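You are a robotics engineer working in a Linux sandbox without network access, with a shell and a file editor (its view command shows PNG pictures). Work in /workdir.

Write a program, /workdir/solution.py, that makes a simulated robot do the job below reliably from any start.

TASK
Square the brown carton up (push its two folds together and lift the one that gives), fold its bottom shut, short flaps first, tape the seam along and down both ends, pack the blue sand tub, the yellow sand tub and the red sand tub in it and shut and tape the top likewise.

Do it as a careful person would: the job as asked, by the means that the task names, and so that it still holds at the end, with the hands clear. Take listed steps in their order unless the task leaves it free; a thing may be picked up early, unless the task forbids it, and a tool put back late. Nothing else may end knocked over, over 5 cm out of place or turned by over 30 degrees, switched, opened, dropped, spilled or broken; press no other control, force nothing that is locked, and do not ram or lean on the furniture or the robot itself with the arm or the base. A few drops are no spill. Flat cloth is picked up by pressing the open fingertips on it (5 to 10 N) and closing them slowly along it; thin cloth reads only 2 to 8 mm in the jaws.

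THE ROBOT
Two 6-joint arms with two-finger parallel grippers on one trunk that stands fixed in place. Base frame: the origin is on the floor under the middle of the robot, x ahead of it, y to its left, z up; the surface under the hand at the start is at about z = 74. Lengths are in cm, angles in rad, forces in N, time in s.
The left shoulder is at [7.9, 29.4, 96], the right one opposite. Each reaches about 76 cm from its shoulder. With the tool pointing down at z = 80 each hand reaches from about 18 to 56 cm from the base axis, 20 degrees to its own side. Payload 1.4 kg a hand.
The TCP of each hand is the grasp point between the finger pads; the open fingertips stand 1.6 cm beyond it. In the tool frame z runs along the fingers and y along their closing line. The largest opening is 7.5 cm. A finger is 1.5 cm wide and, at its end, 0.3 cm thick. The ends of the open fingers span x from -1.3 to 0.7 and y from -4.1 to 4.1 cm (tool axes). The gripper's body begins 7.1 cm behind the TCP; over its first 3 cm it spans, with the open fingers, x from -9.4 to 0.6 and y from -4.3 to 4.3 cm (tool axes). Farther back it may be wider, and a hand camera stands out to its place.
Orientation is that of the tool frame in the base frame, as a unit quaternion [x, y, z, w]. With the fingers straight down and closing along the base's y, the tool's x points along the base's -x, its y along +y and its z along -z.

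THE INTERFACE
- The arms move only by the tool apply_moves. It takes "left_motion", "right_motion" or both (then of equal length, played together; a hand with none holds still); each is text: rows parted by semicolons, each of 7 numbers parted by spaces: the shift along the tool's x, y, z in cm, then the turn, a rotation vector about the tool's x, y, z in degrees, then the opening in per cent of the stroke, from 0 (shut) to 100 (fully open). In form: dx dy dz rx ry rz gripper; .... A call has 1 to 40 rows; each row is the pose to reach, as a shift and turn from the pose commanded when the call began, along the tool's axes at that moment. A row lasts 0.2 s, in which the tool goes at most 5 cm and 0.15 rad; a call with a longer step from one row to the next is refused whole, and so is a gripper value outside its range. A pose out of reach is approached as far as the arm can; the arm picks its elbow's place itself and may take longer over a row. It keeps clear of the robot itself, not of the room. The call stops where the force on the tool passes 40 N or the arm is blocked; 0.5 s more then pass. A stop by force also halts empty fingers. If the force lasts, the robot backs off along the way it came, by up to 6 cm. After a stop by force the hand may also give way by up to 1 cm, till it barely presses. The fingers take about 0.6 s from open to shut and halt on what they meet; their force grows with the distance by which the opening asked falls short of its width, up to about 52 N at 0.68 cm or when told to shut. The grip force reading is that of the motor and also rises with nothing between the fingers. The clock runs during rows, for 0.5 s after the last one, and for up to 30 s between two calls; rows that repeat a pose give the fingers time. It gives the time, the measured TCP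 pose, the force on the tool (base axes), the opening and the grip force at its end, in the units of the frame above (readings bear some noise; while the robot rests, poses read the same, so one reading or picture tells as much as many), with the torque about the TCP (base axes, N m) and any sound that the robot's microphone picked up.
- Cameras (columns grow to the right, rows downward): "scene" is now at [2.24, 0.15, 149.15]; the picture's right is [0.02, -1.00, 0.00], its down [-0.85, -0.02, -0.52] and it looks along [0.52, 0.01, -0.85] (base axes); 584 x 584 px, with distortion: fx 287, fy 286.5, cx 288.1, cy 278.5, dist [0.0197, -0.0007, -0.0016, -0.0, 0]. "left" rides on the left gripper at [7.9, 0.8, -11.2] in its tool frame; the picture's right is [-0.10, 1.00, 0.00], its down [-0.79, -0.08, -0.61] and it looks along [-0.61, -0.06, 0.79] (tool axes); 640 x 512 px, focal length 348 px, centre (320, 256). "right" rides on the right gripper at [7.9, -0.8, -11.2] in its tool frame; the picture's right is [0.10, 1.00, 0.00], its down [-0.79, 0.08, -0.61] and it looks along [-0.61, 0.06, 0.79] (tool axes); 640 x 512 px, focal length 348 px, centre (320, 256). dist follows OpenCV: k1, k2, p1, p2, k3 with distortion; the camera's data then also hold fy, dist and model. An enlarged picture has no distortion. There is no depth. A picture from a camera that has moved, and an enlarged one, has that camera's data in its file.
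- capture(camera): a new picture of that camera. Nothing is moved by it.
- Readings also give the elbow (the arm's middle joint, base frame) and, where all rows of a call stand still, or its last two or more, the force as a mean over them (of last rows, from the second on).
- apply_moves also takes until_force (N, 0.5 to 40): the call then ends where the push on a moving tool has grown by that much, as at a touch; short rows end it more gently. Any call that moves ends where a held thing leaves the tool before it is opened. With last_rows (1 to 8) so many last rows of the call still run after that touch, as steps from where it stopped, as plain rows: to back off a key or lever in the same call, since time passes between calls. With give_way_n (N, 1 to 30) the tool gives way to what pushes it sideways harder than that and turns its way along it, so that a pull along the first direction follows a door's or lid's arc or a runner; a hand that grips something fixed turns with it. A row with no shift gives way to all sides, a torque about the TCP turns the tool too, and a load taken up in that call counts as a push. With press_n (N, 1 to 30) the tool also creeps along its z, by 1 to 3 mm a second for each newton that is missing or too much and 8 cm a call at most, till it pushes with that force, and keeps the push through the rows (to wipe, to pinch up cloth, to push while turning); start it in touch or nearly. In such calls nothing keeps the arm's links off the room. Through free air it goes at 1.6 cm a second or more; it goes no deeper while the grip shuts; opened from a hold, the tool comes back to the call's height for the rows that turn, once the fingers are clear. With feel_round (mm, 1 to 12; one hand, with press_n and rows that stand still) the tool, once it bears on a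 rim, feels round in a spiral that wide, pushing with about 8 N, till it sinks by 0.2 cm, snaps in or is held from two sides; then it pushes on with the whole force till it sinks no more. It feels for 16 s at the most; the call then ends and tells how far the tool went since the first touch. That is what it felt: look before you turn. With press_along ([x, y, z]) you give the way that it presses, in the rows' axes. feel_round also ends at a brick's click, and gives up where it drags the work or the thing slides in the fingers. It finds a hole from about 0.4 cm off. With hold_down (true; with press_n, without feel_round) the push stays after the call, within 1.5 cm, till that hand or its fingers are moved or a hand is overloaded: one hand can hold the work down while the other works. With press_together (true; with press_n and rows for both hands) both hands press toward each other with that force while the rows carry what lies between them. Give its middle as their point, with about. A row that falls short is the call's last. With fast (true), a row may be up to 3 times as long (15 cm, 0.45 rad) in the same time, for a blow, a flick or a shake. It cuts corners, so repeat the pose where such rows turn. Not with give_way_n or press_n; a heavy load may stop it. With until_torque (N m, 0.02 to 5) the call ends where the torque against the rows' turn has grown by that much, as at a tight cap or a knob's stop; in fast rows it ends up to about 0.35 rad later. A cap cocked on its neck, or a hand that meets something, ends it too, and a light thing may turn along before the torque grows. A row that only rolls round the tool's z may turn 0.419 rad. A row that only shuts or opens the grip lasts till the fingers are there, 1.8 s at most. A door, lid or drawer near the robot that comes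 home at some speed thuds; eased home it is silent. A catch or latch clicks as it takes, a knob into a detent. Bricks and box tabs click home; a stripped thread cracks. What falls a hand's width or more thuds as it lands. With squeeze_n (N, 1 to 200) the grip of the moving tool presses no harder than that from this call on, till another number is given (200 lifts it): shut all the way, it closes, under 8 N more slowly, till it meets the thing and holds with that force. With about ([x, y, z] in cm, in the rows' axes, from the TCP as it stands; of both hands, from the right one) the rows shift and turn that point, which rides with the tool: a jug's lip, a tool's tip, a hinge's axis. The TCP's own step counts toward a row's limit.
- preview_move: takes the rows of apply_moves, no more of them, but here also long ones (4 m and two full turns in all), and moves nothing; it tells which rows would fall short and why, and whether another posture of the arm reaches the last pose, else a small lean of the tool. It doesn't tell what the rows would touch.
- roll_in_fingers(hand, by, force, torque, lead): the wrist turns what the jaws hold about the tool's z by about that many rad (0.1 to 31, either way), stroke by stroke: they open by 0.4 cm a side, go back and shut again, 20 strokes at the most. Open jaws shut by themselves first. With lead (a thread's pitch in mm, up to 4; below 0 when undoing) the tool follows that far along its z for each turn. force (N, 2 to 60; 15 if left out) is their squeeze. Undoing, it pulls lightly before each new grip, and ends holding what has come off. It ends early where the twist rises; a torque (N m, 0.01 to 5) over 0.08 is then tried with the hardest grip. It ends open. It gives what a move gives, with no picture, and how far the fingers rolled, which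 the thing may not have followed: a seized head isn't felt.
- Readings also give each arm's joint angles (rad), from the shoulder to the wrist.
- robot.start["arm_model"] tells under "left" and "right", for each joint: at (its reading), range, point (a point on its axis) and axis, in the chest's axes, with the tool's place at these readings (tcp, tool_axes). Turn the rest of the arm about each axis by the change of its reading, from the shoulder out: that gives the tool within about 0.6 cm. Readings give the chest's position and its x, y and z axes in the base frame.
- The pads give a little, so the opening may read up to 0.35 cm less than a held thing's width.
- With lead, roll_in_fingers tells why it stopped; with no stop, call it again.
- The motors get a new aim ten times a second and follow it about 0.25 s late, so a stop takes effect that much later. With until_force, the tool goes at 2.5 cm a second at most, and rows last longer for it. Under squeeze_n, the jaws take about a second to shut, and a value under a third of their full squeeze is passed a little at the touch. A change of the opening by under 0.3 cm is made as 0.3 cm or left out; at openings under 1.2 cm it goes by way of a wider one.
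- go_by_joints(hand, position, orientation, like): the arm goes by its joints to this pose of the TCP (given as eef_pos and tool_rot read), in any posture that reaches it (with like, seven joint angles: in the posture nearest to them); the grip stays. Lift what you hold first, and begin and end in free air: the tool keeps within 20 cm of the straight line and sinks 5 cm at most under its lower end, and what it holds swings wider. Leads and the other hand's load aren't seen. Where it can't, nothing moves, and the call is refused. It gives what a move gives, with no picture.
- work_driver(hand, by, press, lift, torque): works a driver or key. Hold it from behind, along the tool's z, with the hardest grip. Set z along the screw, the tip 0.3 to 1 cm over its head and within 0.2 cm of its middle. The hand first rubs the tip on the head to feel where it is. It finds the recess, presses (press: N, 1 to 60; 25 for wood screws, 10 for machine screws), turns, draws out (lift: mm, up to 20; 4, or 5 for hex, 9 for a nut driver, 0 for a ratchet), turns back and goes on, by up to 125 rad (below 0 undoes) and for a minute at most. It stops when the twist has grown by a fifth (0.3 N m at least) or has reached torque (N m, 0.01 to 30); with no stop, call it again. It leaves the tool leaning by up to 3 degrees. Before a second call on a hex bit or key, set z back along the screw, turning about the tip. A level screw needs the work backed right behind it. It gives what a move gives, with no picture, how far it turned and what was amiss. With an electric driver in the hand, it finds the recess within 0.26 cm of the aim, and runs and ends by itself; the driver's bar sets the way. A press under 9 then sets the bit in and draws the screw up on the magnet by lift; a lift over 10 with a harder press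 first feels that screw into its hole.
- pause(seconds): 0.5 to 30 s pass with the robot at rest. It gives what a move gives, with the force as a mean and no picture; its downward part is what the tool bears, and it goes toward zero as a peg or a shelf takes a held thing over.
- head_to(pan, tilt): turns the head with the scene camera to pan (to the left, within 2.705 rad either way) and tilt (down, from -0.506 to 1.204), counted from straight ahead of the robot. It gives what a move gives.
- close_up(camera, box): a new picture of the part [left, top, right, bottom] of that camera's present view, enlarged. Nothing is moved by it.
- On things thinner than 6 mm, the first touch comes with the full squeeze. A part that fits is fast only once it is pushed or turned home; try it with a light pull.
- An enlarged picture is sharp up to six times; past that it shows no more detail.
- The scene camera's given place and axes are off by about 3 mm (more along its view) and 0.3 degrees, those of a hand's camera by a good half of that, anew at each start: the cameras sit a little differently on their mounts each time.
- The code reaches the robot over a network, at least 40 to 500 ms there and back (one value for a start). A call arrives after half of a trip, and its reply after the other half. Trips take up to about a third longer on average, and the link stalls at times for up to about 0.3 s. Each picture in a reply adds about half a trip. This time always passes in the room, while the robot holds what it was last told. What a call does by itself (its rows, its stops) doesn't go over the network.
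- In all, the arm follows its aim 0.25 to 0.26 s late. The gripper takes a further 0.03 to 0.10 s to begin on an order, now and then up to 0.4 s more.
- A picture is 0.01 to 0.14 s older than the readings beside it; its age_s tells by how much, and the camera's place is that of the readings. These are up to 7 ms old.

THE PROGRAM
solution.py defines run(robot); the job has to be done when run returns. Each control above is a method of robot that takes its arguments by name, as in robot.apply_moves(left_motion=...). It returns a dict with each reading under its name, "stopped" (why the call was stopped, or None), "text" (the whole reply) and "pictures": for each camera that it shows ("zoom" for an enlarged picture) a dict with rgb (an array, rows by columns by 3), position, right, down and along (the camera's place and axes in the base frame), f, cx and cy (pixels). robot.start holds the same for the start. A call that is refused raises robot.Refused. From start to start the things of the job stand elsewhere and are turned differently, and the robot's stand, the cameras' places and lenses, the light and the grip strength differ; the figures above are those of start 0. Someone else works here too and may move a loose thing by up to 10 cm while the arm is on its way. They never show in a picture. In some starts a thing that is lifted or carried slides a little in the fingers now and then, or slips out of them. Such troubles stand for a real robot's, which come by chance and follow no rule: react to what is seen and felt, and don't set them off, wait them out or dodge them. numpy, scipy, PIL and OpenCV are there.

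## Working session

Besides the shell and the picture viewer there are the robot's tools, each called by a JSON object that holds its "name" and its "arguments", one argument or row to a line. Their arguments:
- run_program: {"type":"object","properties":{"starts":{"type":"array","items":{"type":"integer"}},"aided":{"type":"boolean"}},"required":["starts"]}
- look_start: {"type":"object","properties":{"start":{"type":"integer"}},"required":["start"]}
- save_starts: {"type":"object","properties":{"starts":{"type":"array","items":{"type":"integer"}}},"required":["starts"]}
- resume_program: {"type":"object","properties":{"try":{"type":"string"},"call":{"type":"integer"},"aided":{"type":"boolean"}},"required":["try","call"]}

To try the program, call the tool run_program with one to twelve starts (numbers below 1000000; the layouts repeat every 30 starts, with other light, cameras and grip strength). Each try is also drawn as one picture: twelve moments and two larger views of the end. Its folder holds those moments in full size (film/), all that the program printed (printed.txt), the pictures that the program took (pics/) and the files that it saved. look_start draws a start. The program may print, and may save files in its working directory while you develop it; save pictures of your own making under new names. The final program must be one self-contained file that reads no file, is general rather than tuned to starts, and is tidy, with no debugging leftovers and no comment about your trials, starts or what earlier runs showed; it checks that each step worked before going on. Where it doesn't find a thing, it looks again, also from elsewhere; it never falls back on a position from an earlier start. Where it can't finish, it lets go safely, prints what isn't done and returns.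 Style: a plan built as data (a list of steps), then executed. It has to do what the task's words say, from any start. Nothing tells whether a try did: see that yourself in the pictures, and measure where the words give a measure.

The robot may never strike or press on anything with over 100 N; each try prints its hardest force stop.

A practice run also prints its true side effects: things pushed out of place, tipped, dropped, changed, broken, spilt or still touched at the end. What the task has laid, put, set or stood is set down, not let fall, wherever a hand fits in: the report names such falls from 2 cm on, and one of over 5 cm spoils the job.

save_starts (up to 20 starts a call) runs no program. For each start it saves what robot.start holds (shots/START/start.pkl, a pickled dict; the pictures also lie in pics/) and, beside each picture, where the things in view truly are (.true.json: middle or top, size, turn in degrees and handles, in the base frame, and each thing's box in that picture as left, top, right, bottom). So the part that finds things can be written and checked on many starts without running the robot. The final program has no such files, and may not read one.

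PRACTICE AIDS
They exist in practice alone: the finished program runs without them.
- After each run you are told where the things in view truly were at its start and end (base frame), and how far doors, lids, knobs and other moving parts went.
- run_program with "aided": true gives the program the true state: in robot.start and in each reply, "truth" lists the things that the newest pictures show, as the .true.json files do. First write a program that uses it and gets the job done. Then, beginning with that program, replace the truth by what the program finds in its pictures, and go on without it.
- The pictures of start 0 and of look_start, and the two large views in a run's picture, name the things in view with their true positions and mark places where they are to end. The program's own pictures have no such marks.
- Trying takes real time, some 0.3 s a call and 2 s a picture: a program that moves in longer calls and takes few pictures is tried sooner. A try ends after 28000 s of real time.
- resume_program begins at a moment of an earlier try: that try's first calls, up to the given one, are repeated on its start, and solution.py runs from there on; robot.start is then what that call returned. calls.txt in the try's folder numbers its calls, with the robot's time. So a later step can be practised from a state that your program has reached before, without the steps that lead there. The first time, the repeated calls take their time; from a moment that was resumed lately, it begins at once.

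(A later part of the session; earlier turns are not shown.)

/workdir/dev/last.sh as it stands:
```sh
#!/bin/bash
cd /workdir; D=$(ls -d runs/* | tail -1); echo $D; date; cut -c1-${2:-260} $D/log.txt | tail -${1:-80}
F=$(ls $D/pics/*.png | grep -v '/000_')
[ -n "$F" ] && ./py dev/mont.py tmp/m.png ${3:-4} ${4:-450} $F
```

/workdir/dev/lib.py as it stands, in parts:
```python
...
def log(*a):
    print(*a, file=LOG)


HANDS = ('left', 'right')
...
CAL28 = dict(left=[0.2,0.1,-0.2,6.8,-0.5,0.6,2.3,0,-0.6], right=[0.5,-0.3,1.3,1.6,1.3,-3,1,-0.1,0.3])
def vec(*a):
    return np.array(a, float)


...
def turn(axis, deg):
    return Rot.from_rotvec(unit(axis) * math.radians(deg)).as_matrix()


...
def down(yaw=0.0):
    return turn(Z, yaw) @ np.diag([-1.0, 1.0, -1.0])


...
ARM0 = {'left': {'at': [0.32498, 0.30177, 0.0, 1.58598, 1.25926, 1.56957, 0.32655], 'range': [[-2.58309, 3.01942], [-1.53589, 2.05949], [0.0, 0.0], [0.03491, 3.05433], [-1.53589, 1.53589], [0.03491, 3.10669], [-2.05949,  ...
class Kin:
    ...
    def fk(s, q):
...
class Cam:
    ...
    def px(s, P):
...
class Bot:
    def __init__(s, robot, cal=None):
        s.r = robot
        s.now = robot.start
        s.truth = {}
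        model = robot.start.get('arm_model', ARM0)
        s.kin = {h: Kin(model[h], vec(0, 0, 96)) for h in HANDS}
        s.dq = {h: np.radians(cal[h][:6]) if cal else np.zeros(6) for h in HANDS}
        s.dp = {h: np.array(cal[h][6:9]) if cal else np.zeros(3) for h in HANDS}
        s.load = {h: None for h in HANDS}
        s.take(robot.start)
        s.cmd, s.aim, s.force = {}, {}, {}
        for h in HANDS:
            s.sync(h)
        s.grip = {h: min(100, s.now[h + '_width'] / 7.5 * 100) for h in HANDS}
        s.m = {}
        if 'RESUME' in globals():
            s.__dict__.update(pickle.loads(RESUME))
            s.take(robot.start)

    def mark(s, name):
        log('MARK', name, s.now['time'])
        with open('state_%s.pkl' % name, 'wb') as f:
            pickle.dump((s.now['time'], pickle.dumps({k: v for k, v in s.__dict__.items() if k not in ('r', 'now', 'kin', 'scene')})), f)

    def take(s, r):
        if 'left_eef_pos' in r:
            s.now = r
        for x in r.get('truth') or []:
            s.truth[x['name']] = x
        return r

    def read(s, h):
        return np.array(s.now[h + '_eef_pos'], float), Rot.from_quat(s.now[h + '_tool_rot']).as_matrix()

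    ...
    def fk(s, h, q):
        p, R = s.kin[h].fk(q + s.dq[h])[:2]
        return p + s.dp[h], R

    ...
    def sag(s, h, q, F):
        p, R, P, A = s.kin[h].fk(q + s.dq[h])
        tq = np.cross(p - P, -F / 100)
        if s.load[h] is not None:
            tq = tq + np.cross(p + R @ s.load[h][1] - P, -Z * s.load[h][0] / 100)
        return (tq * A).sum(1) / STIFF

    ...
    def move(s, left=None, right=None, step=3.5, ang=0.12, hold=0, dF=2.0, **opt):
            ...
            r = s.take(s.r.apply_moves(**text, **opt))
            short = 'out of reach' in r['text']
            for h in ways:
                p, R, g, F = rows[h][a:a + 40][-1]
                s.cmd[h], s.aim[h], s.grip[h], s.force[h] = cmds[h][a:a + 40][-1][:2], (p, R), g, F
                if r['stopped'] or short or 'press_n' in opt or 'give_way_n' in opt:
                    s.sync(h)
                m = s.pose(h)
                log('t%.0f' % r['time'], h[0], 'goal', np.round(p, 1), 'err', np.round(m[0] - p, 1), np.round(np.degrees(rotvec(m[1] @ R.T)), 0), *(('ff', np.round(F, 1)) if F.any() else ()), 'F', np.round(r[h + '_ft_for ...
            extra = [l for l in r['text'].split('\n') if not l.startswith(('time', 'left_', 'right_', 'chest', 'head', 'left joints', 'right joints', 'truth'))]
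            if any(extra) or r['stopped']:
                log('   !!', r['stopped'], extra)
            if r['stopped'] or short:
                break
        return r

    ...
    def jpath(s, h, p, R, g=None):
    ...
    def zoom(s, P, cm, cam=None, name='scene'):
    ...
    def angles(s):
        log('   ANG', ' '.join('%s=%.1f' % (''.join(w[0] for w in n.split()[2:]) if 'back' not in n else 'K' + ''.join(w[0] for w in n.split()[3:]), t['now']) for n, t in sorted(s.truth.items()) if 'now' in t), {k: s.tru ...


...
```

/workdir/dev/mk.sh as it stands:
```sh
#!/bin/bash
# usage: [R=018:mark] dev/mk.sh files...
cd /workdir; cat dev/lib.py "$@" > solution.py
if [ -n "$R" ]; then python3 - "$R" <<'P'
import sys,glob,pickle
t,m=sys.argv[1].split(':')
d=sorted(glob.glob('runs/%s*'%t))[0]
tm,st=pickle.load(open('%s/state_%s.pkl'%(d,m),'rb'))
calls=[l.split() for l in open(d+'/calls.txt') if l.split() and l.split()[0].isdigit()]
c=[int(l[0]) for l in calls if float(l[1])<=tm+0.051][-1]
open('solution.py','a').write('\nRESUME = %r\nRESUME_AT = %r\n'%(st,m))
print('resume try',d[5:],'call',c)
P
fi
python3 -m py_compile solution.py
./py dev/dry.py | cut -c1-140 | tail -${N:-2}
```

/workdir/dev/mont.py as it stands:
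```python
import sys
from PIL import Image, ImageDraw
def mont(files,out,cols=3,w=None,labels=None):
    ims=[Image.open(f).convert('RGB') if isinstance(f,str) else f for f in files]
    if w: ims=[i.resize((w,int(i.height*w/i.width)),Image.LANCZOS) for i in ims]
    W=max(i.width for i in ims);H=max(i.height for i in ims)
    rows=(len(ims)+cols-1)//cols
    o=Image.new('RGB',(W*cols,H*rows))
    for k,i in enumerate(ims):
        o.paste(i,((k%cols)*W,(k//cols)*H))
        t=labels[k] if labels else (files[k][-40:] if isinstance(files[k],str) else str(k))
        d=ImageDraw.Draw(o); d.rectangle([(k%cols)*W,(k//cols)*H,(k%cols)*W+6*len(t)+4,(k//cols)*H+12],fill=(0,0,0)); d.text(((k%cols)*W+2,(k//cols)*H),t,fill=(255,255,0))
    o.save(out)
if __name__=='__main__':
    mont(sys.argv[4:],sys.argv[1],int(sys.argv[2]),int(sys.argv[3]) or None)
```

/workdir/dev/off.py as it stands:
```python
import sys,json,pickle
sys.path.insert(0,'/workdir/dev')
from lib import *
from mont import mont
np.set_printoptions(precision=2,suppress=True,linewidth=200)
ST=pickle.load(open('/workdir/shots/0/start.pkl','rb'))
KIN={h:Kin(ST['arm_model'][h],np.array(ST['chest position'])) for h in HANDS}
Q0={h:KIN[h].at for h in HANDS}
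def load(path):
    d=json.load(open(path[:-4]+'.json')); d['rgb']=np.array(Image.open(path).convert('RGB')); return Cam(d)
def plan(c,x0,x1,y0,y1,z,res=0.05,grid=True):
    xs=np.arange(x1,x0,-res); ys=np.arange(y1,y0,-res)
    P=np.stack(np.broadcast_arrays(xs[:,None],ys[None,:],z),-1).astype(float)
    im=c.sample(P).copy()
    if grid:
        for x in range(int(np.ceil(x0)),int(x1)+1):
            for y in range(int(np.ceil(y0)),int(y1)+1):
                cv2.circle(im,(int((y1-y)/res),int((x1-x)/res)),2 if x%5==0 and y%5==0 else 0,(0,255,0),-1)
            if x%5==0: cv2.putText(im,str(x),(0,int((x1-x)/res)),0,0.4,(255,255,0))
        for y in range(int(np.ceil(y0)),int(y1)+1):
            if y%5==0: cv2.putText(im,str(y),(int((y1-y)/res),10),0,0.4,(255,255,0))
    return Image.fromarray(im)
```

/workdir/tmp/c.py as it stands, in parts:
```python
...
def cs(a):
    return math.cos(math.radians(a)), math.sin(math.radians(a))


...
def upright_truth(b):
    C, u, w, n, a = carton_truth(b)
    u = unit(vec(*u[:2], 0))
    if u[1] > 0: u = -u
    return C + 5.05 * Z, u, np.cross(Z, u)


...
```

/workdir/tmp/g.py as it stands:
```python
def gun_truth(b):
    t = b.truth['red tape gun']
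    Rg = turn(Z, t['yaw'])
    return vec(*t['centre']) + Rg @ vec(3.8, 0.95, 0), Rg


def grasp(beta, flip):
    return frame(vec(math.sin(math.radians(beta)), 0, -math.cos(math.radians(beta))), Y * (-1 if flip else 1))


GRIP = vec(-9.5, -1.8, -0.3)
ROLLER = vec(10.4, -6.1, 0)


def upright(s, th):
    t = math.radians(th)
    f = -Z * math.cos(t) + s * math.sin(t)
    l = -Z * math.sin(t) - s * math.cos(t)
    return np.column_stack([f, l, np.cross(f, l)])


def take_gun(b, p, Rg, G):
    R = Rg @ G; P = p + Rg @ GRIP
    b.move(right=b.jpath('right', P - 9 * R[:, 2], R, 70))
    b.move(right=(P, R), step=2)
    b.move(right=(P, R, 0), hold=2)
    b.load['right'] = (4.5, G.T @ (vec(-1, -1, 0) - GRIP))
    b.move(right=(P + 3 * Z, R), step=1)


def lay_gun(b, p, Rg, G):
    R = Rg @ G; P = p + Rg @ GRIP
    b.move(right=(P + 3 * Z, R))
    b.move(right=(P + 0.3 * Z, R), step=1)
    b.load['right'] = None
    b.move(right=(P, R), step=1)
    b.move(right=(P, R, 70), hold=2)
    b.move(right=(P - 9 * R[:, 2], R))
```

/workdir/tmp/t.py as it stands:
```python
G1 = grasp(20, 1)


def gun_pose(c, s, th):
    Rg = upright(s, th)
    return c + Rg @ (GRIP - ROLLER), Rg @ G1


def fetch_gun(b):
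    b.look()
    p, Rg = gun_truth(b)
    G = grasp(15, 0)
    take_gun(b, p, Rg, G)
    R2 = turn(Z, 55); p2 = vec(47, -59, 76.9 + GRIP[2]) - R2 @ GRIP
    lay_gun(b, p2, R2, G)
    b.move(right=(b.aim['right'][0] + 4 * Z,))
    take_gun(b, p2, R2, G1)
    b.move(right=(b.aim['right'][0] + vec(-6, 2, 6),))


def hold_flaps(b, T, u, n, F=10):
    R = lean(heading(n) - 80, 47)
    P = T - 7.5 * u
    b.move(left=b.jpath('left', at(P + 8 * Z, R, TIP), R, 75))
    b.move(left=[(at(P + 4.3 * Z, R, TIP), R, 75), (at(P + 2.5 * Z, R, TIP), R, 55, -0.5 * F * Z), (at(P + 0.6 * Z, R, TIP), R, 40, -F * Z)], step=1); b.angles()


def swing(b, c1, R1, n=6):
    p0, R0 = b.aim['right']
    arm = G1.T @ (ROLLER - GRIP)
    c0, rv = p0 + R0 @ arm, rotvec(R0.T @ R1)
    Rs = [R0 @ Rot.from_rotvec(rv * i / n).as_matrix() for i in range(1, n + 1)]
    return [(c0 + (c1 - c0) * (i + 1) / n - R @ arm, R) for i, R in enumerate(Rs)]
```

{"name": "resume_program", "arguments": {
  "try": "029_start28",
  "call": 81,
  "aided": true
}}

```text
start 28: the program ran to its end; ended at 311 s after 11 calls; force stops 0; side effects: sand carton back bottom is still touched; sand carton front bottom is still touched; tape gun is still touched; picture: runs/030_start28/film.png
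truly, at the start (base frame, cm): brown carton middle [51.5, -16.0, 74.2], turned -90.0 degrees; blue sand tub middle [49.5, 13.7, 76.5], turned -109.0 degrees; brown carton inside top [47.0, -16.0, 81.8], turned -90.0 degrees; yellow sand tub middle [52.3, 4.3, 76.5], turned -71.0 degrees; red sand tub middle [58.5, 12.0, 76.5], turned -102.0 degrees; brown carton left bottom flap middle [43.0, -12.5, 74.8], turned to 0.0 degrees (shut 90.0, open 0.0); brown carton front bottom flap middle [42.6, -16.0, 74.2], turned to 0.0 degrees (shut 90.0, open 0.0); brown carton back bottom flap middle [42.6, -31.0, 75.1], turned to 0.0 degrees (shut 90.0, open 0.0); brown carton left wall middle [51.5, -12.5, 74.8], turned to 2.0 degrees (shut 90.0, open 0.0); brown carton back wall middle [51.5, -31.0, 75.1], turned to 178.0 degrees (shut 90.0, open 0.0); brown carton left top flap middle [60.0, -12.5, 74.8], turned to 0.0 degrees (shut 90.0, open 0.0); brown carton front top flap middle [60.4, -16.0, 74.2], turned to 0.0 degrees (shut 90.0, open 0.0); folded yellow t-shirt middle [51.8, 35.8, 77.1], turned -89.0 degrees; folded yellow t-shirt middle [52.9, 35.1, 75.0], turned -91.0 degrees; brown carton back top flap middle [60.4, -31.0, 75.1], turned to 0.0 degrees (shut 90.0, open 0.0); order tray middle [53.5, 9.0, 74.6], turned -90.0 degrees
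truly, at the end (base frame, cm): brown carton middle [37.0, -21.9, 87.1], turned -91.0 degrees; blue sand tub middle [49.5, 13.7, 76.5], turned -109.0 degrees; brown carton inside top [44.7, -21.8, 91.5], turned -91.0 degrees; yellow sand tub middle [52.3, 4.3, 76.5], turned -71.0 degrees; red sand tub middle [58.5, 12.0, 76.5], turned -102.0 degrees; brown carton left bottom flap middle [44.8, -14.7, 91.4], turned to 90.0 degrees (shut 90.0, open 0.0); brown carton left wall middle [45.0, -11.1, 86.6], turned to 88.2 degrees (shut 90.0, open 0.0); red tape gun middle [41.0, -34.1, 103.9], turned -121.0 degrees; brown carton front bottom flap middle [40.9, -21.7, 92.1], turned to 90.3 degrees (shut 90.0, open 0.0); brown carton back bottom flap middle [48.6, -22.4, 92.1], turned to 90.3 degrees (shut 90.0, open 0.0); brown carton back wall middle [52.4, -22.7, 87.1], turned to 91.8 degrees (shut 90.0, open 0.0); brown carton left top flap middle [44.9, -11.4, 78.1], turned to -0.0 degrees (shut 90.0, open 0.0); brown carton right bottom flap middle [44.6, -29.4, 92.1], turned to 90.0 degrees (shut 90.0, open 0.0); brown carton front top flap middle [37.0, -22.2, 78.2], turned to 0.6 degrees (shut 90.0, open 0.0); brown carton right wall middle [44.5, -33.4, 87.5], turned to 88.2 degrees (shut 90.0, open 0.0); brown carton right top flap middle [44.4, -33.8, 79.1], turned to 0.0 degrees (shut 90.0, open 0.0)
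truly, parts that move: brown carton left bottom flap turns from 90 (shut) to 0 (open) degrees: 0 at the start, 0 to 90 on the way, 90 at the end; brown carton front bottom flap turns from 90 (shut) to 0 (open) degrees: 0 at the start, 0 to 90.3 on the way, 90.3 at the end; brown carton back bottom flap turns from 90 (shut) to 0 (open) degrees: 0 at the start, 0 to 90.3 on the way, 90.3 at the end; brown carton left wall turns from 90 (shut) to 0 (open) degrees: 2 at the start, 2 to 88.5 on the way, 88.2 at the end; brown carton back wall turns from 90 (shut) to 0 (open) degrees: 178 at the start, 91.5 to 178 on the way, 91.8 at the end; brown carton left top flap turns from 90 (shut) to 0 (open) degrees: 0 at the start, 0 to 0 on the way, -0 at the end; brown carton front top flap turns from 90 (shut) to 0 (open) degrees: 0 at the start, 0 to 0.7 on the way, 0.6 at the end; brown carton back top flap turns from 90 (shut) to 0 (open) degrees: 0 at the start, 0 to 0 on the way, 0 at the end
```

```bash
cd /workdir && dev/last.sh 80 260 3 560 | grep -v '^left_\|^right_'
```

```text
runs/030_start28
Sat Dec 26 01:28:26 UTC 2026
CARTON [ 44.8 -22.9  86.6] [-0.01 -1.   -0.  ] [-0. -0. -1.] 88.2
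   ANG Kbf=90.3 Kw=91.8 fbf=90.3 ftf=0.6 lbf=90.0 ltf=-0.0 lw=88.2 rbf=90.0 {'centre': [37.1, -22.6, 86.6], 'yaw': -91.0, 'tilt': 90}
t296 r goal [ 44.9 -42.6 106.5] err [ 0.1 -0.  -0.1] [0. 0. 0.] F [ 0. -2. -2.] w 2.18
t299 r goal [ 44.9 -40.8 106.5] err [0.2 0.8 0.2] [ 0. -1.  3.] ff [0. 5. 0.] F [ 2. -3. -4.] w 2.18
   ANG Kbf=90.3 Kw=91.8 fbf=90.3 ftf=0.6 lbf=90.0 ltf=-0.0 lw=88.2 rbf=90.0 {'centre': [37.1, -22.6, 86.6], 'yaw': -91.0, 'tilt': 90}
t301 r goal [ 44.9 -39.8 111.5] err [ 0.3  0.9 -0.2] [-0. -0.  3.] ff [0. 5. 0.] F [-1. -2. -6.] w 2.18
   ANG Kbf=90.3 Kw=91.8 fbf=90.3 ftf=0.6 lbf=90.0 ltf=-0.0 lw=88.2 rbf=90.0 {'centre': [37.1, -22.6, 86.6], 'yaw': -91.0, 'tilt': 90}
t306 r goal [ 44.9 -35.  113.4] err [-1.9 -0.4 -5.6] [ 1. 12. -1.] ff [ 0.  0. -8.] F [-0. -2. -5.] w 2.18
   ANG Kbf=90.3 Kw=91.9 fbf=90.3 ftf=0.6 lbf=90.0 ltf=-0.0 lw=88.1 rbf=90.0 {'centre': [37.1, -22.6, 86.6], 'yaw': -91.0, 'tilt': 90}
MARK edge 305.8
t309 r goal [ 45.  -27.  113.4] err [-2.2 -3.5 -5.1] [-11.  12.  -5.] ff [ 0.  1. -8.] F [-4. -8. -7.] w 2.18
   ANG Kbf=90.3 Kw=91.8 fbf=90.3 ftf=0.6 lbf=90.0 ltf=-0.0 lw=88.2 rbf=90.0 {'centre': [37.0, -21.9, 87.1], 'yaw': -91.0, 'tilt': 90}
MARK mid 308.9
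time: 308.9
right joints allow a turn about the tool's z of: [2.094, -1.92]
chest position: [-0.03, -0.02, 96.0]
chest axes: [[1.0, 0.0, 0.0002], [0.0, 1.0, 0.0001], [-0.0002, -0.0001, 1.0]]
head pan, tilt: [-0.4, 1.0]
```

View /workdir/tmp/m.png

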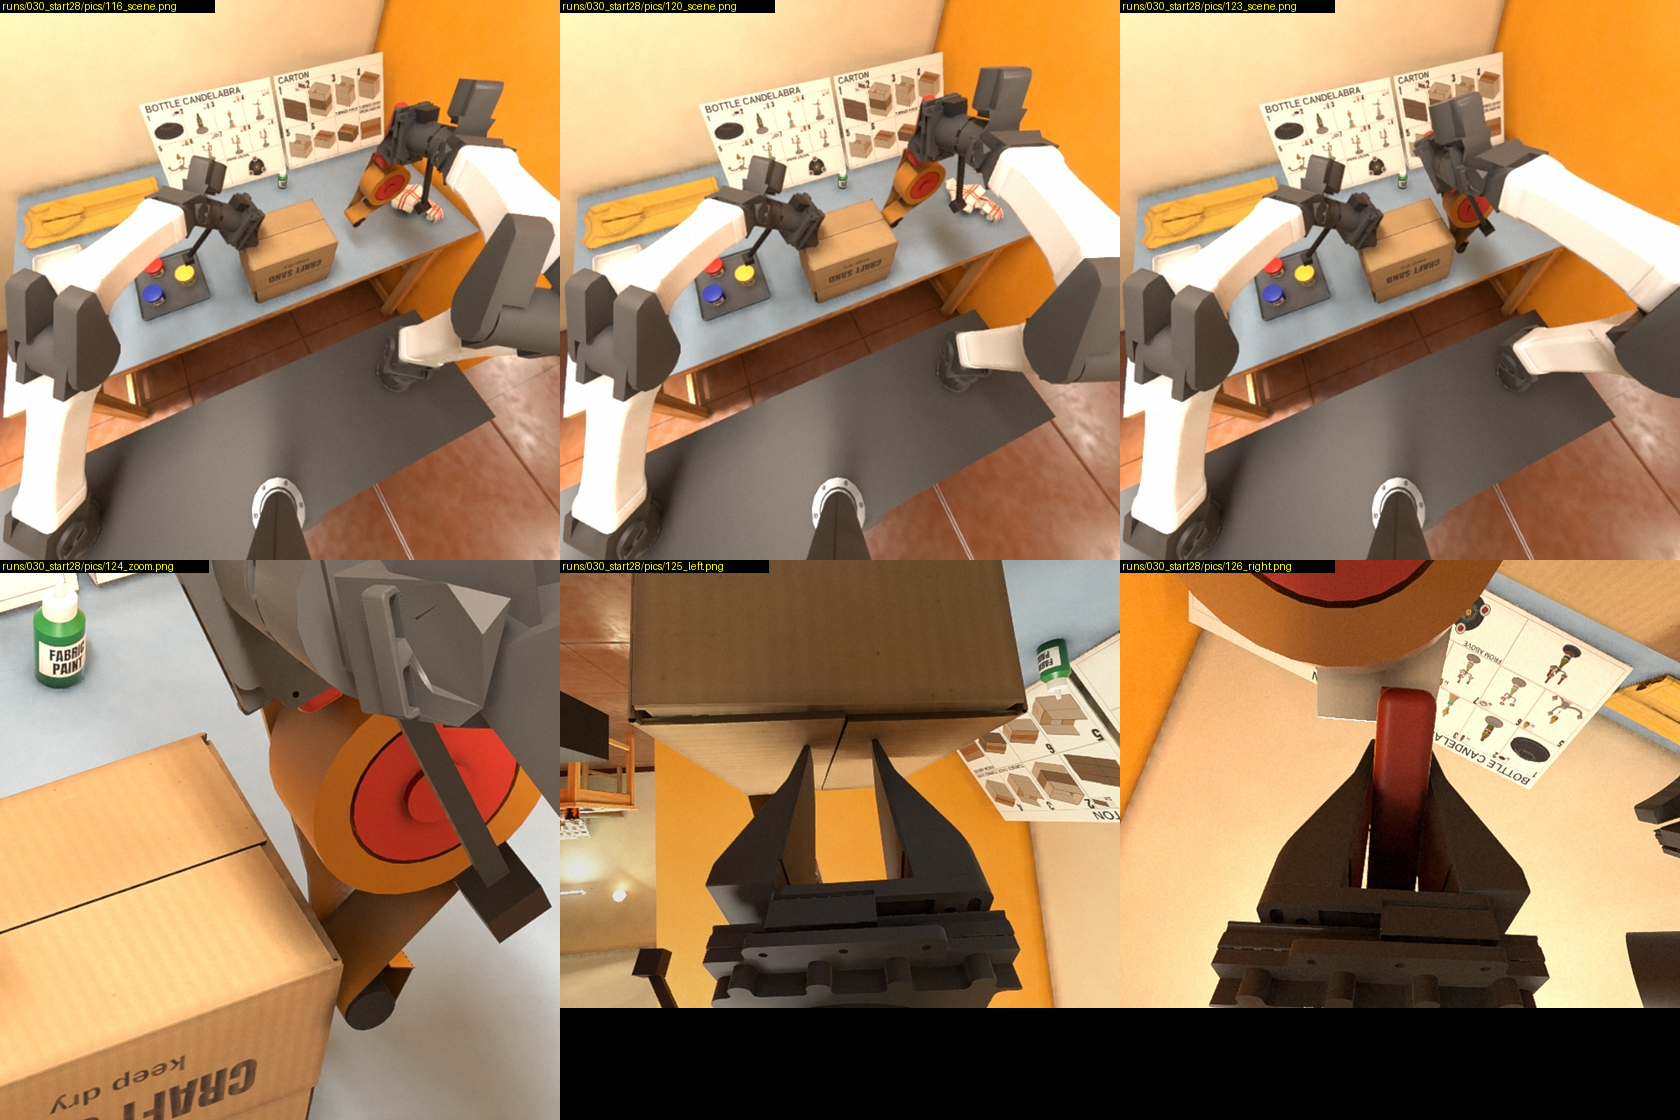

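```bash
cd /workdir && cat > tmp/o.py <<'E'
from off import *
exec(open('tmp/g.py').read()); G1=grasp(20,1)
import glob
def pose_of(state):
    return None
st=pickle.loads(pickle.load(open('runs/030_start28/state_mid.pkl','rb'))[1])
txt=open('runs/030_start28/log.txt').read()
import re
g=lambda k: np.array(json.loads(re.findall(k+r': (\[.*?\])',txt)[-1]))
q=g('right_joint angles')[[0,1,3,4,5,6]]
k=Kin(ARM0['right'],vec(0,0,96))
p,R=k.fk(q+np.radians(CAL28['right'][:6]))[:2]; p=p+CAL28['right'][6:]
Rg=R@G1.T; O=p-Rg@GRIP
print('model centre',O+Rg@vec(-3.8,-.95,0),'truth 41.0 -34.1 103.9','roller',O+Rg@ROLLER)
c=load('runs/030_start28/pics/124_zoom.png'); im=c.rgb.copy()
t=np.linspace(0,6.3,60)
for ctr,r in ((vec(0,0,0),5.4),(ROLLER,1.2)):
    for w in (2.5,-2.5):
        P=O+(ctr+np.c_[r*np.cos(t),r*np.sin(t),0*t+w])@Rg.T
        cv2.polylines(im,[np.int32(c.px(P))],True,(0,255,0) if w>0 else (0,0,255),1)
T=vec(44.7,-22.0,92.2)
Image.fromarray(im).save('tmp/m.png')
E
./py tmp/o.py
```

```text
model centre [ 41.23 -33.29 103.5 ] truth 41.0 -34.1 103.9 roller [ 38.21 -33.34  88.7 ]
```

View /workdir/tmp/m.png

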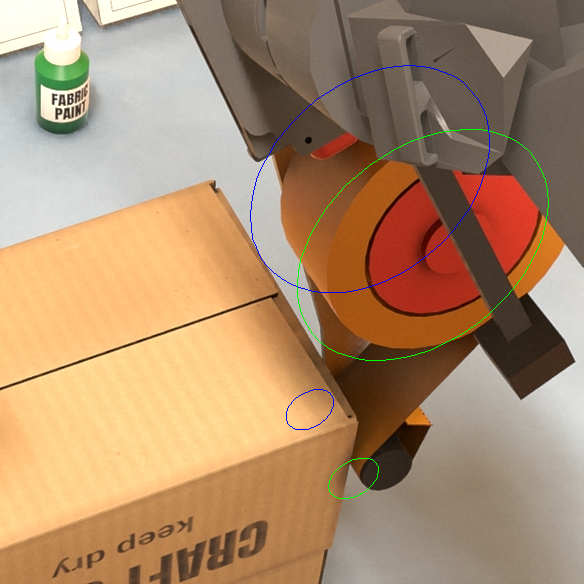

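```bash
cd /workdir
python3 - <<'E'
s=open('/workdir/dev/lib.py').read()
s=s.replace("tq = np.cross(p - P, -F / 100)","tq = np.cross(p + R @ s.point[h] - P, -F / 100)")
s=s.replace("        s.take(robot.start)\n        s.cmd,","        s.point = {h: np.zeros(3) for h in HANDS}\n        s.take(robot.start)\n        s.cmd,")
s=s.replace("'err', np.round(m[0] - p, 1)","'err', np.round(m[0] - p + (m[1] - R) @ s.point[h], 1)").replace("'goal', np.round(p, 1)","'goal', np.round(p + R @ s.point[h], 1)")
open('/workdir/dev/lib.py','w').write(s)
E
cat > tmp/e.py <<'E'
def run(robot):
    global ROLLER
    b = Bot(robot, CAL28)
    ROLLER = ROLLER + vec(-0.3, 1.6, 0)
    b.point['right'] = G1.T @ (ROLLER - GRIP)
    T, u, n = upright_truth(b)
    s = -u
    E = T + 11.35 * u + 0.25 * Z
    def at_(c, th, F): return gun_pose(c, s, th) + (0, F)
    b.move(right=at_(E + 3 * u - 5 * Z, 3, 0 * s), step=1.5)
    b.move(right=at_(E + 1.2 * u - 5 * Z, 3, 5 * s), step=0.7, hold=4); b.angles()
    b.zoom(E, 10)
    b.move(right=at_(E + 1.2 * u - 0.3 * Z, 0, 5 * s), step=0.7); b.angles()
    b.zoom(E, 10)
    b.move(right=[at_(E + 1.2 * (cs(a)[0] * u + cs(a)[1] * Z), -a / 9, -5 * (cs(a - 25)[0] * u + cs(a - 25)[1] * Z)) for a in (25, 45, 60, 75, 90)], step=0.7); b.angles()
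    b.zoom(E, 10)
    b.mark('edge')
    b.move(right=[at_(E + 1.2 * Z + 2 * s, -10, -8 * Z + 1 * s), at_(E + 1.2 * Z + 8 * s, -10, -8 * Z + 1 * s)], step=0.7); b.angles()
    b.mark('mid')
    b.zoom(E, 10)
E
R=029:hold dev/mk.sh tmp/g.py tmp/c.py tmp/t.py tmp/e.py
```

```text
resume try 029_start28 call 81
t12 r goal [ 44.7 -26.3  93.1] err [-2.6  0.6 -2.6] [0. 5. 1.] ff [ 0.  1. -8.] F [1. 0. 0.] w 0.0
DRY OK margin 0.86 time 12
```

{"name": "resume_program", "arguments": {
  "try": "029_start28",
  "call": 81,
  "aided": true
}}

```text
start 28: the program ran to its end; ended at 310 s after 10 calls; force stops 0; side effects: sand carton back bottom is still touched; sand carton front bottom is still touched; tape gun is still touched; picture: runs/031_start28/film.png
truly, at the start (base frame, cm): brown carton middle [51.5, -16.0, 74.2], turned -90.0 degrees; blue sand tub middle [49.5, 13.7, 76.5], turned -109.0 degrees; brown carton inside top [47.0, -16.0, 81.8], turned -90.0 degrees; yellow sand tub middle [52.3, 4.3, 76.5], turned -71.0 degrees; red sand tub middle [58.5, 12.0, 76.5], turned -102.0 degrees; brown carton left bottom flap middle [43.0, -12.5, 74.8], turned to 0.0 degrees (shut 90.0, open 0.0); brown carton front bottom flap middle [42.6, -16.0, 74.2], turned to 0.0 degrees (shut 90.0, open 0.0); brown carton back bottom flap middle [42.6, -31.0, 75.1], turned to 0.0 degrees (shut 90.0, open 0.0); brown carton left wall middle [51.5, -12.5, 74.8], turned to 2.0 degrees (shut 90.0, open 0.0); brown carton back wall middle [51.5, -31.0, 75.1], turned to 178.0 degrees (shut 90.0, open 0.0); brown carton left top flap middle [60.0, -12.5, 74.8], turned to 0.0 degrees (shut 90.0, open 0.0); brown carton front top flap middle [60.4, -16.0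, 74.2], turned to 0.0 degrees (shut 90.0, open 0.0); folded yellow t-shirt middle [51.8, 35.8, 77.1], turned -89.0 degrees; folded yellow t-shirt middle [52.9, 35.1, 75.0], turned -91.0 degrees; brown carton back top flap middle [60.4, -31.0, 75.1], turned to 0.0 degrees (shut 90.0, open 0.0); order tray middle [53.5, 9.0, 74.6], turned -90.0 degrees
truly, at the end (base frame, cm): brown carton middle [36.9, -21.2, 87.3], turned -92.0 degrees; blue sand tub middle [49.5, 13.7, 76.5], turned -109.0 degrees; brown carton inside top [44.6, -21.2, 91.8], turned -92.0 degrees; yellow sand tub middle [52.3, 4.3, 76.5], turned -71.0 degrees; red sand tub middle [58.5, 12.0, 76.5], turned -102.0 degrees; brown carton left bottom flap middle [44.8, -14.1, 91.5], turned to 90.0 degrees (shut 90.0, open 0.0); brown carton left wall middle [45.0, -10.6, 86.6], turned to 88.5 degrees (shut 90.0, open 0.0); red tape gun middle [41.0, -33.3, 103.8], turned -120.0 degrees; brown carton front bottom flap middle [40.8, -21.0, 92.4], turned to 90.3 degrees (shut 90.0, open 0.0); brown carton back bottom flap middle [48.5, -21.7, 92.4], turned to 90.3 degrees (shut 90.0, open 0.0); brown carton back wall middle [52.3, -22.2, 87.3], turned to 91.5 degrees (shut 90.0, open 0.0); brown carton left top flap middle [45.0, -11.1, 78.1], turned to -0.0 degrees (shut 90.0, open 0.0); brown carton right bottom flap middle [44.4, -28.8, 92.5], turned to 90.0 degrees (shut 90.0, open 0.0); brown carton front top flap middle [36.9, -21.8, 78.5], turned to 0.5 degrees (shut 90.0, open 0.0); brown carton right wall middle [44.2, -32.9, 88.1], turned to 88.5 degrees (shut 90.0, open 0.0); order tray middle [53.5, 9.0, 74.6], turned -90.0 degrees
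truly, parts that move: brown carton left bottom flap turns from 90 (shut) to 0 (open) degrees: 0 at the start, 0 to 90 on the way, 90 at the end; brown carton front bottom flap turns from 90 (shut) to 0 (open) degrees: 0 at the start, 0 to 90.3 on the way, 90.3 at the end; brown carton back bottom flap turns from 90 (shut) to 0 (open) degrees: 0 at the start, 0 to 90.3 on the way, 90.3 at the end; brown carton left wall turns from 90 (shut) to 0 (open) degrees: 2 at the start, 2 to 88.5 on the way, 88.5 at the end; brown carton back wall turns from 90 (shut) to 0 (open) degrees: 178 at the start, 91.5 to 178 on the way, 91.5 at the end; brown carton left top flap turns from 90 (shut) to 0 (open) degrees: 0 at the start, 0 to 0 on the way, -0 at the end; brown carton front top flap turns from 90 (shut) to 0 (open) degrees: 0 at the start, 0 to 0.6 on the way, 0.5 at the end; brown carton back top flap turns from 90 (shut) to 0 (open) degrees: 0 at the start, 0 to 0 on the way, 0 at the end
```

```bash
cd /workdir && dev/last.sh 80 200 3 480; ./py dev/mont.py tmp/m.png 4 440 $(ls -d runs/* | tail -1)/pics/*zoom.png
```

```text
runs/031_start28
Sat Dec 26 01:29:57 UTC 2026
CARTON [ 44.8 -22.9  86.6] [-0.01 -1.   -0.  ] [-0. -0. -1.] 88.2
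   ANG Kbf=90.3 Kw=91.8 fbf=90.3 ftf=0.6 lbf=90.0 ltf=-0.0 lw=88.2 rbf=90.0 {'centre': [37.1, -22.6, 86.6], 'yaw': -91.0, 'tilt': 90}
t296 r goal [ 44.6 -37.3  86.9] err [0.3 0.1 0.1] [ 0. -0.  0.] F [ 4. -4. -0.] w 2.18
t299 r goal [ 44.6 -35.5  86.9] err [ 0.4 -0.1  0.4] [ 0. -1. -0.] ff [0. 5. 0.] F [ 1. -7. -3.] w 2.18
   !! None ['heard: rip']
   ANG Kbf=90.3 Kw=91.9 fbf=90.3 ftf=0.6 lbf=90.0 ltf=-0.0 lw=88.1 rbf=90.0 {'centre': [37.2, -22.3, 86.9], 'yaw': -90.0, 'tilt': 90}
t302 r goal [ 44.6 -35.5  91.6] err [-0.   0.2 -0.4] [ 1.  0. -1.] ff [0. 5. 0.] F [-1. -5. -6.] w 2.18
   !! None ['heard: rip']
   ANG Kbf=90.3 Kw=91.8 fbf=90.3 ftf=0.6 lbf=90.0 ltf=-0.0 lw=88.2 rbf=90.0 rw=88.2 {'centre': [37.2, -22.1, 87.0], 'yaw': -90.0, 'tilt': 90}
t305 r goal [ 44.7 -34.3  93.1] err [-2.8 -0.8 -2.6] [-1.  6. -1.] ff [ 0.   2.1 -4.5] F [ 0. -4. -5.] w 2.18
   ANG Kbf=90.3 Kw=91.8 fbf=90.3 ftf=0.6 lbf=90.0 ltf=-0.0 lw=88.2 rbf=90.0 rw=88.2 {'centre': [37.2, -22.0, 87.1], 'yaw': -90.0, 'tilt': 90}
MARK edge 305.2
t309 r goal [ 44.7 -26.3  93.1] err [-6.3 -7.8 -3.6] [-11.  11.  -6.] ff [ 0.  1. -8.] F [-6. -8. -6.] w 2.18
   !! None ['heard: snap']
   ANG Kbf=90.3 Kw=91.5 fbf=90.3 ftf=0.5 lbf=90.0 ltf=-0.0 lw=88.5 rbf=90.0 rw=88.5 {'centre': [36.9, -21.2, 87.3], 'yaw': -92.0, 'tilt': 90}
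MARK mid 309.2
```

View /workdir/tmp/m.png

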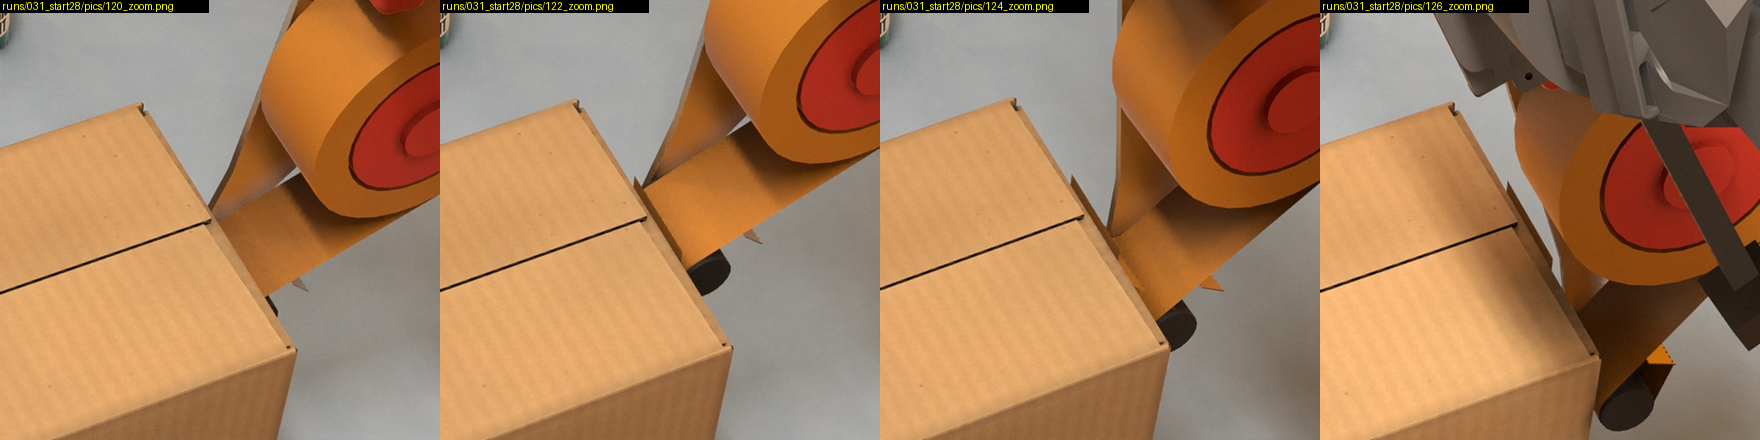

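```bash
cd /workdir
sed -i 's/P = T - 7.5 \* u/P = T - 4.5 * u/' tmp/t.py
cat > tmp/e.py <<'E'
def run(robot):
    global ROLLER
    b = Bot(robot, CAL28)
    ROLLER = ROLLER + vec(-0.3, 1.4, 0)
    b.point['right'] = G1.T @ (ROLLER - GRIP)
    T, u, n = upright_truth(b)
    hold_flaps(b, T, u, n, 13)
    T, u, n = upright_truth(b)
    s = -u
    E = T + 11.35 * u + 0.25 * Z
    def at_(c, th, F): return gun_pose(c, s, th) + (0, F)
    b.move(right=at_(E + 3 * u - 5 * Z, 3, 0 * s), step=1.5)
    b.mark('pre')
    b.move(right=at_(E + 1.2 * u - 5 * Z, 3, 3.5 * s), step=0.7, hold=4); b.angles()
    b.move(right=[at_(E + 1.2 * u, 0, 3.5 * s), at_(E + 0.8 * u + 1.6 * Z, 0, 2 * s)], step=0.7); b.angles()
    b.zoom(E, 10)
    b.move(right=[at_(E - 1.0 * u + 1.7 * Z, -5, 1 * s), at_(E - 1.5 * u + 1.2 * Z, -5, 1 * s - 6 * Z)], step=0.7); b.angles()
    b.zoom(E, 10)
    b.mark('edge')
    b.move(right=[at_(E + 1.2 * Z + 8 * s, -5, -7 * Z + 1 * s)], step=0.7); b.angles()
    b.zoom(E, 10)
    b.move(left=[(None, None, None, 0 * Z), (b.aim['left'][0] + 4 * Z,), (b.aim['left'][0] + 7 * Z - 18 * u - 5 * n,)]); b.angles()
    b.mark('mid')
    b.zoom(T, 14)
E
R=029:gun dev/mk.sh tmp/g.py tmp/c.py tmp/t.py tmp/e.py
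```

```text
resume try 029_start28 call 75
t21 l goal [ 39.9   1.  100.1] err [-0.  0.  0.] [-0. -0.  0.] F [-1.  0.  0.] w 3.0
DRY OK margin 0.44 time 21
```

{"name": "resume_program", "arguments": {
  "try": "029_start28",
  "call": 75,
  "aided": true
}}

```text
start 28: the program ran to its end; ended at 311 s after 14 calls; force stops 0; side effects: tape gun is still touched; picture: runs/032_start28/film.png
truly, at the start (base frame, cm): brown carton middle [51.5, -16.0, 74.2], turned -90.0 degrees; blue sand tub middle [49.5, 13.7, 76.5], turned -109.0 degrees; brown carton inside top [47.0, -16.0, 81.8], turned -90.0 degrees; yellow sand tub middle [52.3, 4.3, 76.5], turned -71.0 degrees; red sand tub middle [58.5, 12.0, 76.5], turned -102.0 degrees; brown carton left bottom flap middle [43.0, -12.5, 74.8], turned to 0.0 degrees (shut 90.0, open 0.0); brown carton front bottom flap middle [42.6, -16.0, 74.2], turned to 0.0 degrees (shut 90.0, open 0.0); brown carton back bottom flap middle [42.6, -31.0, 75.1], turned to 0.0 degrees (shut 90.0, open 0.0); brown carton left wall middle [51.5, -12.5, 74.8], turned to 2.0 degrees (shut 90.0, open 0.0); brown carton back wall middle [51.5, -31.0, 75.1], turned to 178.0 degrees (shut 90.0, open 0.0); brown carton left top flap middle [60.0, -12.5, 74.8], turned to 0.0 degrees (shut 90.0, open 0.0); brown carton front top flap middle [60.4, -16.0, 74.2], turned to 0.0 degrees (shut 90.0, open 0.0); folded yellow t-shirt middle [51.8, 35.8, 77.1], turned -89.0 degrees; folded yellow t-shirt middle [52.9, 35.1, 75.0], turned -91.0 degrees; brown carton back top flap middle [60.4, -31.0, 75.1], turned to 0.0 degrees (shut 90.0, open 0.0); order tray middle [53.5, 9.0, 74.6], turned -90.0 degrees
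truly, at the end (base frame, cm): brown carton middle [37.8, -22.7, 86.6], turned -90.0 degrees; blue sand tub middle [49.5, 13.7, 76.5], turned -109.0 degrees; brown carton inside top [45.5, -22.7, 91.1], turned -90.0 degrees; yellow sand tub middle [52.3, 4.3, 76.5], turned -71.0 degrees; red sand tub middle [58.5, 12.0, 76.5], turned -102.0 degrees; red tape gun middle [45.0, -29.4, 107.5], turned -76.0 degrees; brown carton left wall middle [45.6, -11.7, 86.6], turned to 88.4 degrees (shut 90.0, open 0.0); brown carton left bottom flap middle [45.4, -15.5, 91.3], turned to 90.0 degrees (shut 90.0, open 0.0); brown carton right bottom flap middle [45.5, -30.3, 91.3], turned to 90.0 degrees (shut 90.0, open 0.0); brown carton back bottom flap middle [49.3, -23.1, 91.7], turned to 90.3 degrees (shut 90.0, open 0.0); brown carton front bottom flap middle [41.6, -22.7, 91.7], turned to 90.3 degrees (shut 90.0, open 0.0); brown carton left top flap middle [45.6, -11.7, 78.2], turned to -0.0 degrees (shut 90.0, open 0.0); brown carton right wall middle [45.4, -34.1, 86.6], turned to 88.4 degrees (shut 90.0, open 0.0); brown carton back wall middle [53.2, -23.1, 86.6], turned to 91.6 degrees (shut 90.0, open 0.0); order tray middle [53.5, 9.0, 74.6], turned -90.0 degrees; brown carton front top flap middle [37.8, -22.6, 77.8], turned to 0.2 degrees (shut 90.0, open 0.0)
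truly, parts that move: brown carton left bottom flap turns from 90 (shut) to 0 (open) degrees: 0 at the start, 0 to 90 on the way, 90 at the end; brown carton front bottom flap turns from 90 (shut) to 0 (open) degrees: 0 at the start, 0 to 90.3 on the way, 90.3 at the end; brown carton back bottom flap turns from 90 (shut) to 0 (open) degrees: 0 at the start, 0 to 90.3 on the way, 90.3 at the end; brown carton left wall turns from 90 (shut) to 0 (open) degrees: 2 at the start, 2 to 88.5 on the way, 88.4 at the end; brown carton back wall turns from 90 (shut) to 0 (open) degrees: 178 at the start, 91.5 to 178 on the way, 91.6 at the end; brown carton left top flap turns from 90 (shut) to 0 (open) degrees: 0 at the start, 0 to 0 on the way, -0 at the end; brown carton front top flap turns from 90 (shut) to 0 (open) degrees: 0 at the start, 0 to 0.7 on the way, 0.2 at the end; brown carton back top flap turns from 90 (shut) to 0 (open) degrees: 0 at the start, 0 to 0 on the way, 0 at the end
```

```bash
cd /workdir && cat > dev/z.sh <<'E'
#!/bin/bash
cd /workdir; D=$(ls -d runs/* | tail -1); echo $D; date; cut -c1-${2:-200} $D/log.txt | tail -${1:-80}
./py dev/mont.py tmp/m.png ${3:-4} ${4:-400} $D/pics/*zoom.png
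E
chmod +x dev/z.sh; dev/z.sh
```

```text
runs/032_start28
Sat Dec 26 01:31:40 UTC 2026
CARTON [ 44.7 -22.9  86.6] [-0.02 -1.   -0.  ] [-0. -0. -1.] 88.5
   ANG Kbf=53.3 Kw=91.5 fbf=53.2 ftf=0.7 lbf=88.2 ltf=-0.0 lw=88.5 rbf=89.3 {'centre': [37.0, -22.6, 86.6], 'yaw': -91.0, 'tilt': 90}
t288 l goal [ 44.5 -17.1 100.5] err [ 0.1 -0.4  0.8] [-1. -1.  0.] F [-4.  4.  0.] w 5.57
t292 l goal [ 44.5 -17.1  93.1] err [-0.1 -0.3 -0. ] [-0.  1. -0.] ff [  0.   0. -13.] F [-3.  4. 11.] w 2.97
   ANG Kbf=90.3 Kw=91.6 fbf=90.3 ftf=0.1 lbf=90.0 ltf=-0.0 lw=88.4 rbf=90.0 {'centre': [37.6, -22.7, 86.6], 'yaw': -92.0, 'tilt': 90}
CARTON [ 45.3 -23.1  86.6] [-0.03 -1.   -0.  ] [-0. -0. -1.] 88.4
   ANG Kbf=90.3 Kw=91.6 fbf=90.3 ftf=0.1 lbf=90.0 ltf=-0.0 lw=88.4 rbf=90.0 {'centre': [37.6, -22.7, 86.6], 'yaw': -92.0, 'tilt': 90}
t293 r goal [ 44.8 -37.5  86.9] err [0.2 0.1 0.2] [ 0. -0.  0.] F [ 1. -2. -1.] w 2.18
MARK pre 293.4
t296 r goal [ 44.9 -35.7  86.9] err [ 0.5 -0.1  0.3] [ 0. -1.  1.] ff [0.1 3.5 0. ] F [-0. -5. -5.] w 2.18
   !! None ['heard: rip']
   ANG Kbf=90.3 Kw=91.6 fbf=90.3 ftf=0.1 lbf=90.0 ltf=-0.0 lw=88.4 rbf=90.0 {'centre': [37.8, -22.7, 86.6], 'yaw': -90.0, 'tilt': 90}
t299 r goal [ 44.9 -35.3  93.5] err [-0.1  2.  -0.1] [3. 0. 2.] ff [0.1 2.  0. ] F [ 3. -3. -1.] w 2.18
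   !! None ['heard: rip']
   ANG Kbf=90.3 Kw=91.6 fbf=90.3 ftf=0.1 lbf=90.0 ltf=-0.0 lw=88.4 rbf=90.0 {'centre': [37.8, -22.6, 86.6], 'yaw': -90.0, 'tilt': 90}
t303 r goal [ 45.  -33.   93.1] err [-0.2  1.1  0.1] [ 2. -0.  1.] ff [ 0.  1. -6.] F [ 1. -1.  4.] w 2.18
   !! None ['heard: snap, rip']
   ANG Kbf=90.3 Kw=91.6 fbf=90.3 ftf=0.2 lbf=90.0 ltf=-0.0 lw=88.4 rbf=90.0 rw=88.4 {'centre': [37.8, -22.7, 86.6], 'yaw': -90.0, 'tilt': 90}
MARK edge 302.6
t306 r goal [ 45.2 -26.5  93.1] err [0.1 0.4 0.1] [ 1. -0.  1.] ff [ 0.  1. -7.] F [-3. -4. -0.] w 2.18
   !! None ['heard: rip, rip']
   ANG Kbf=90.3 Kw=91.6 fbf=90.3 ftf=0.2 lbf=90.0 ltf=-0.0 lw=88.4 rbf=90.0 rw=88.4 {'centre': [37.8, -22.6, 86.6], 'yaw': -90.0, 'tilt': 90}
t310 l goal [ 40.1   1.  100.1] err [-0.1 -0.3 -0.1] [0. 0. 0.] F [ 2. -2.  2.] w 2.97
   ANG Kbf=90.3 Kw=91.6 fbf=90.3 ftf=0.2 lbf=90.0 ltf=-0.0 lw=88.4 rbf=90.0 rw=88.4 {'centre': [37.8, -22.6, 86.6], 'yaw': -90.0, 'tilt': 90}
MARK mid 310.1
```

View /workdir/tmp/m.png

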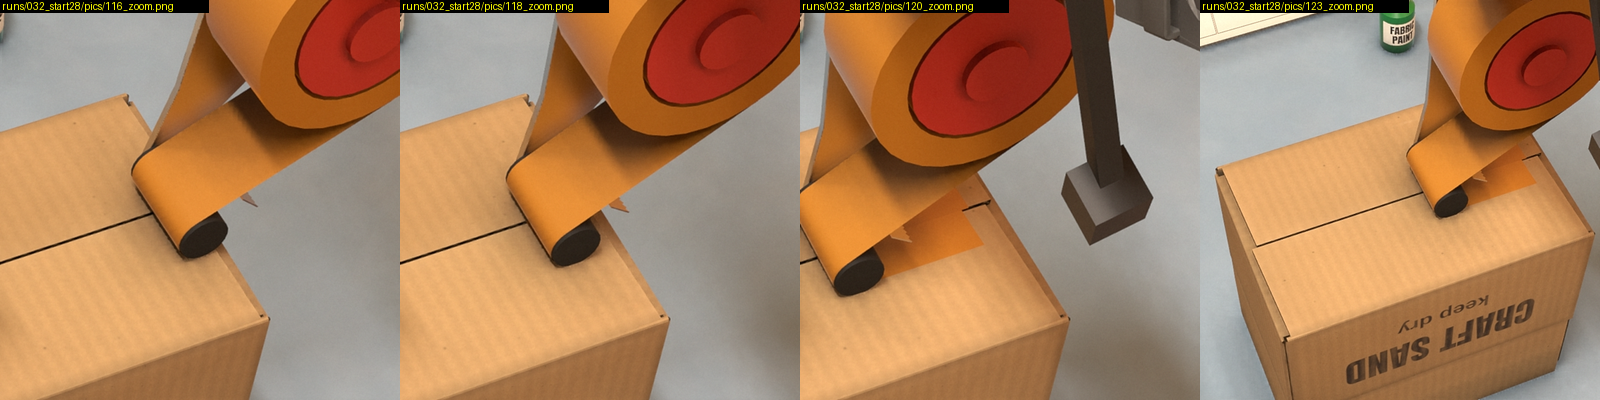

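```bash
cd /workdir
cat > tmp/e.py <<'E'
def run(robot):
    global ROLLER
    b = Bot(robot, CAL28)
    ROLLER = ROLLER + vec(-0.3, 1.4, 0)
    T, u, n = upright_truth(b)
    s = -u
    b.move(left=b.jpath('left', vec(25, 45, 98), down(30) @ turn(Y, -20)))
    E = T - 11.35 * u + 0.25 * Z
    def at_(c, th, F): return gun_pose(c, s, th) + (0, F)
    b.move(right=[at_(E + 1.2 * Z - 8 * s, -35, -6 * Z + s), at_(E + 1.2 * Z - 2 * s, -60, -6 * Z + s)], step=0.7, ang=0.05); b.angles()
    b.mark('far'); b.zoom(E, 12)
    b.move(right=[at_(E + 1.2 * Z - 0.5 * s, -60, -4 * Z + s), at_(E + 1.0 * Z + 0.7 * s, -60, -2 * Z), at_(E + 1.2 * s, -60, -1.5 * Z - 0.5 * s)], step=0.5); b.angles()
    b.zoom(E, 12)
    b.move(right=[at_(E + 1.2 * s - 5 * Z, -60, -1 * Z - 1.5 * s)], step=0.5); b.angles()
    b.zoom(E, 12); b.mark('down')
    for th in (-45, -35, -25):
        b.move(right=[at_(E + 1.2 * s - 5 * Z, th, -1 * Z - 1.5 * s)], step=0.5); b.angles()
    b.zoom(E, 12)
    b.move(right=[at_(E + 7 * s - 5 * Z, -25, 0 * Z)], step=0.7); b.angles()
    b.zoom(E, 12)
    b.move(right=[at_(E + 7 * s + 5 * Z, -25, 0 * Z), at_(T + 20 * u + 4 * Z, 0, 0 * Z)]); b.angles()
    b.zoom(T - 5 * Z, 17); b.mark('done')
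E
R=032:mid dev/mk.sh tmp/g.py tmp/c.py tmp/t.py tmp/e.py
```

```text
resume try 032_start28 call 88
t33 r goal [ 45.3 -42.9  95.6] err [ 2.8 -1.5  3.6] [-4. -6.  1.] F [1. 0. 0.] w 0.0
DRY OK margin 0.19 time 33
```

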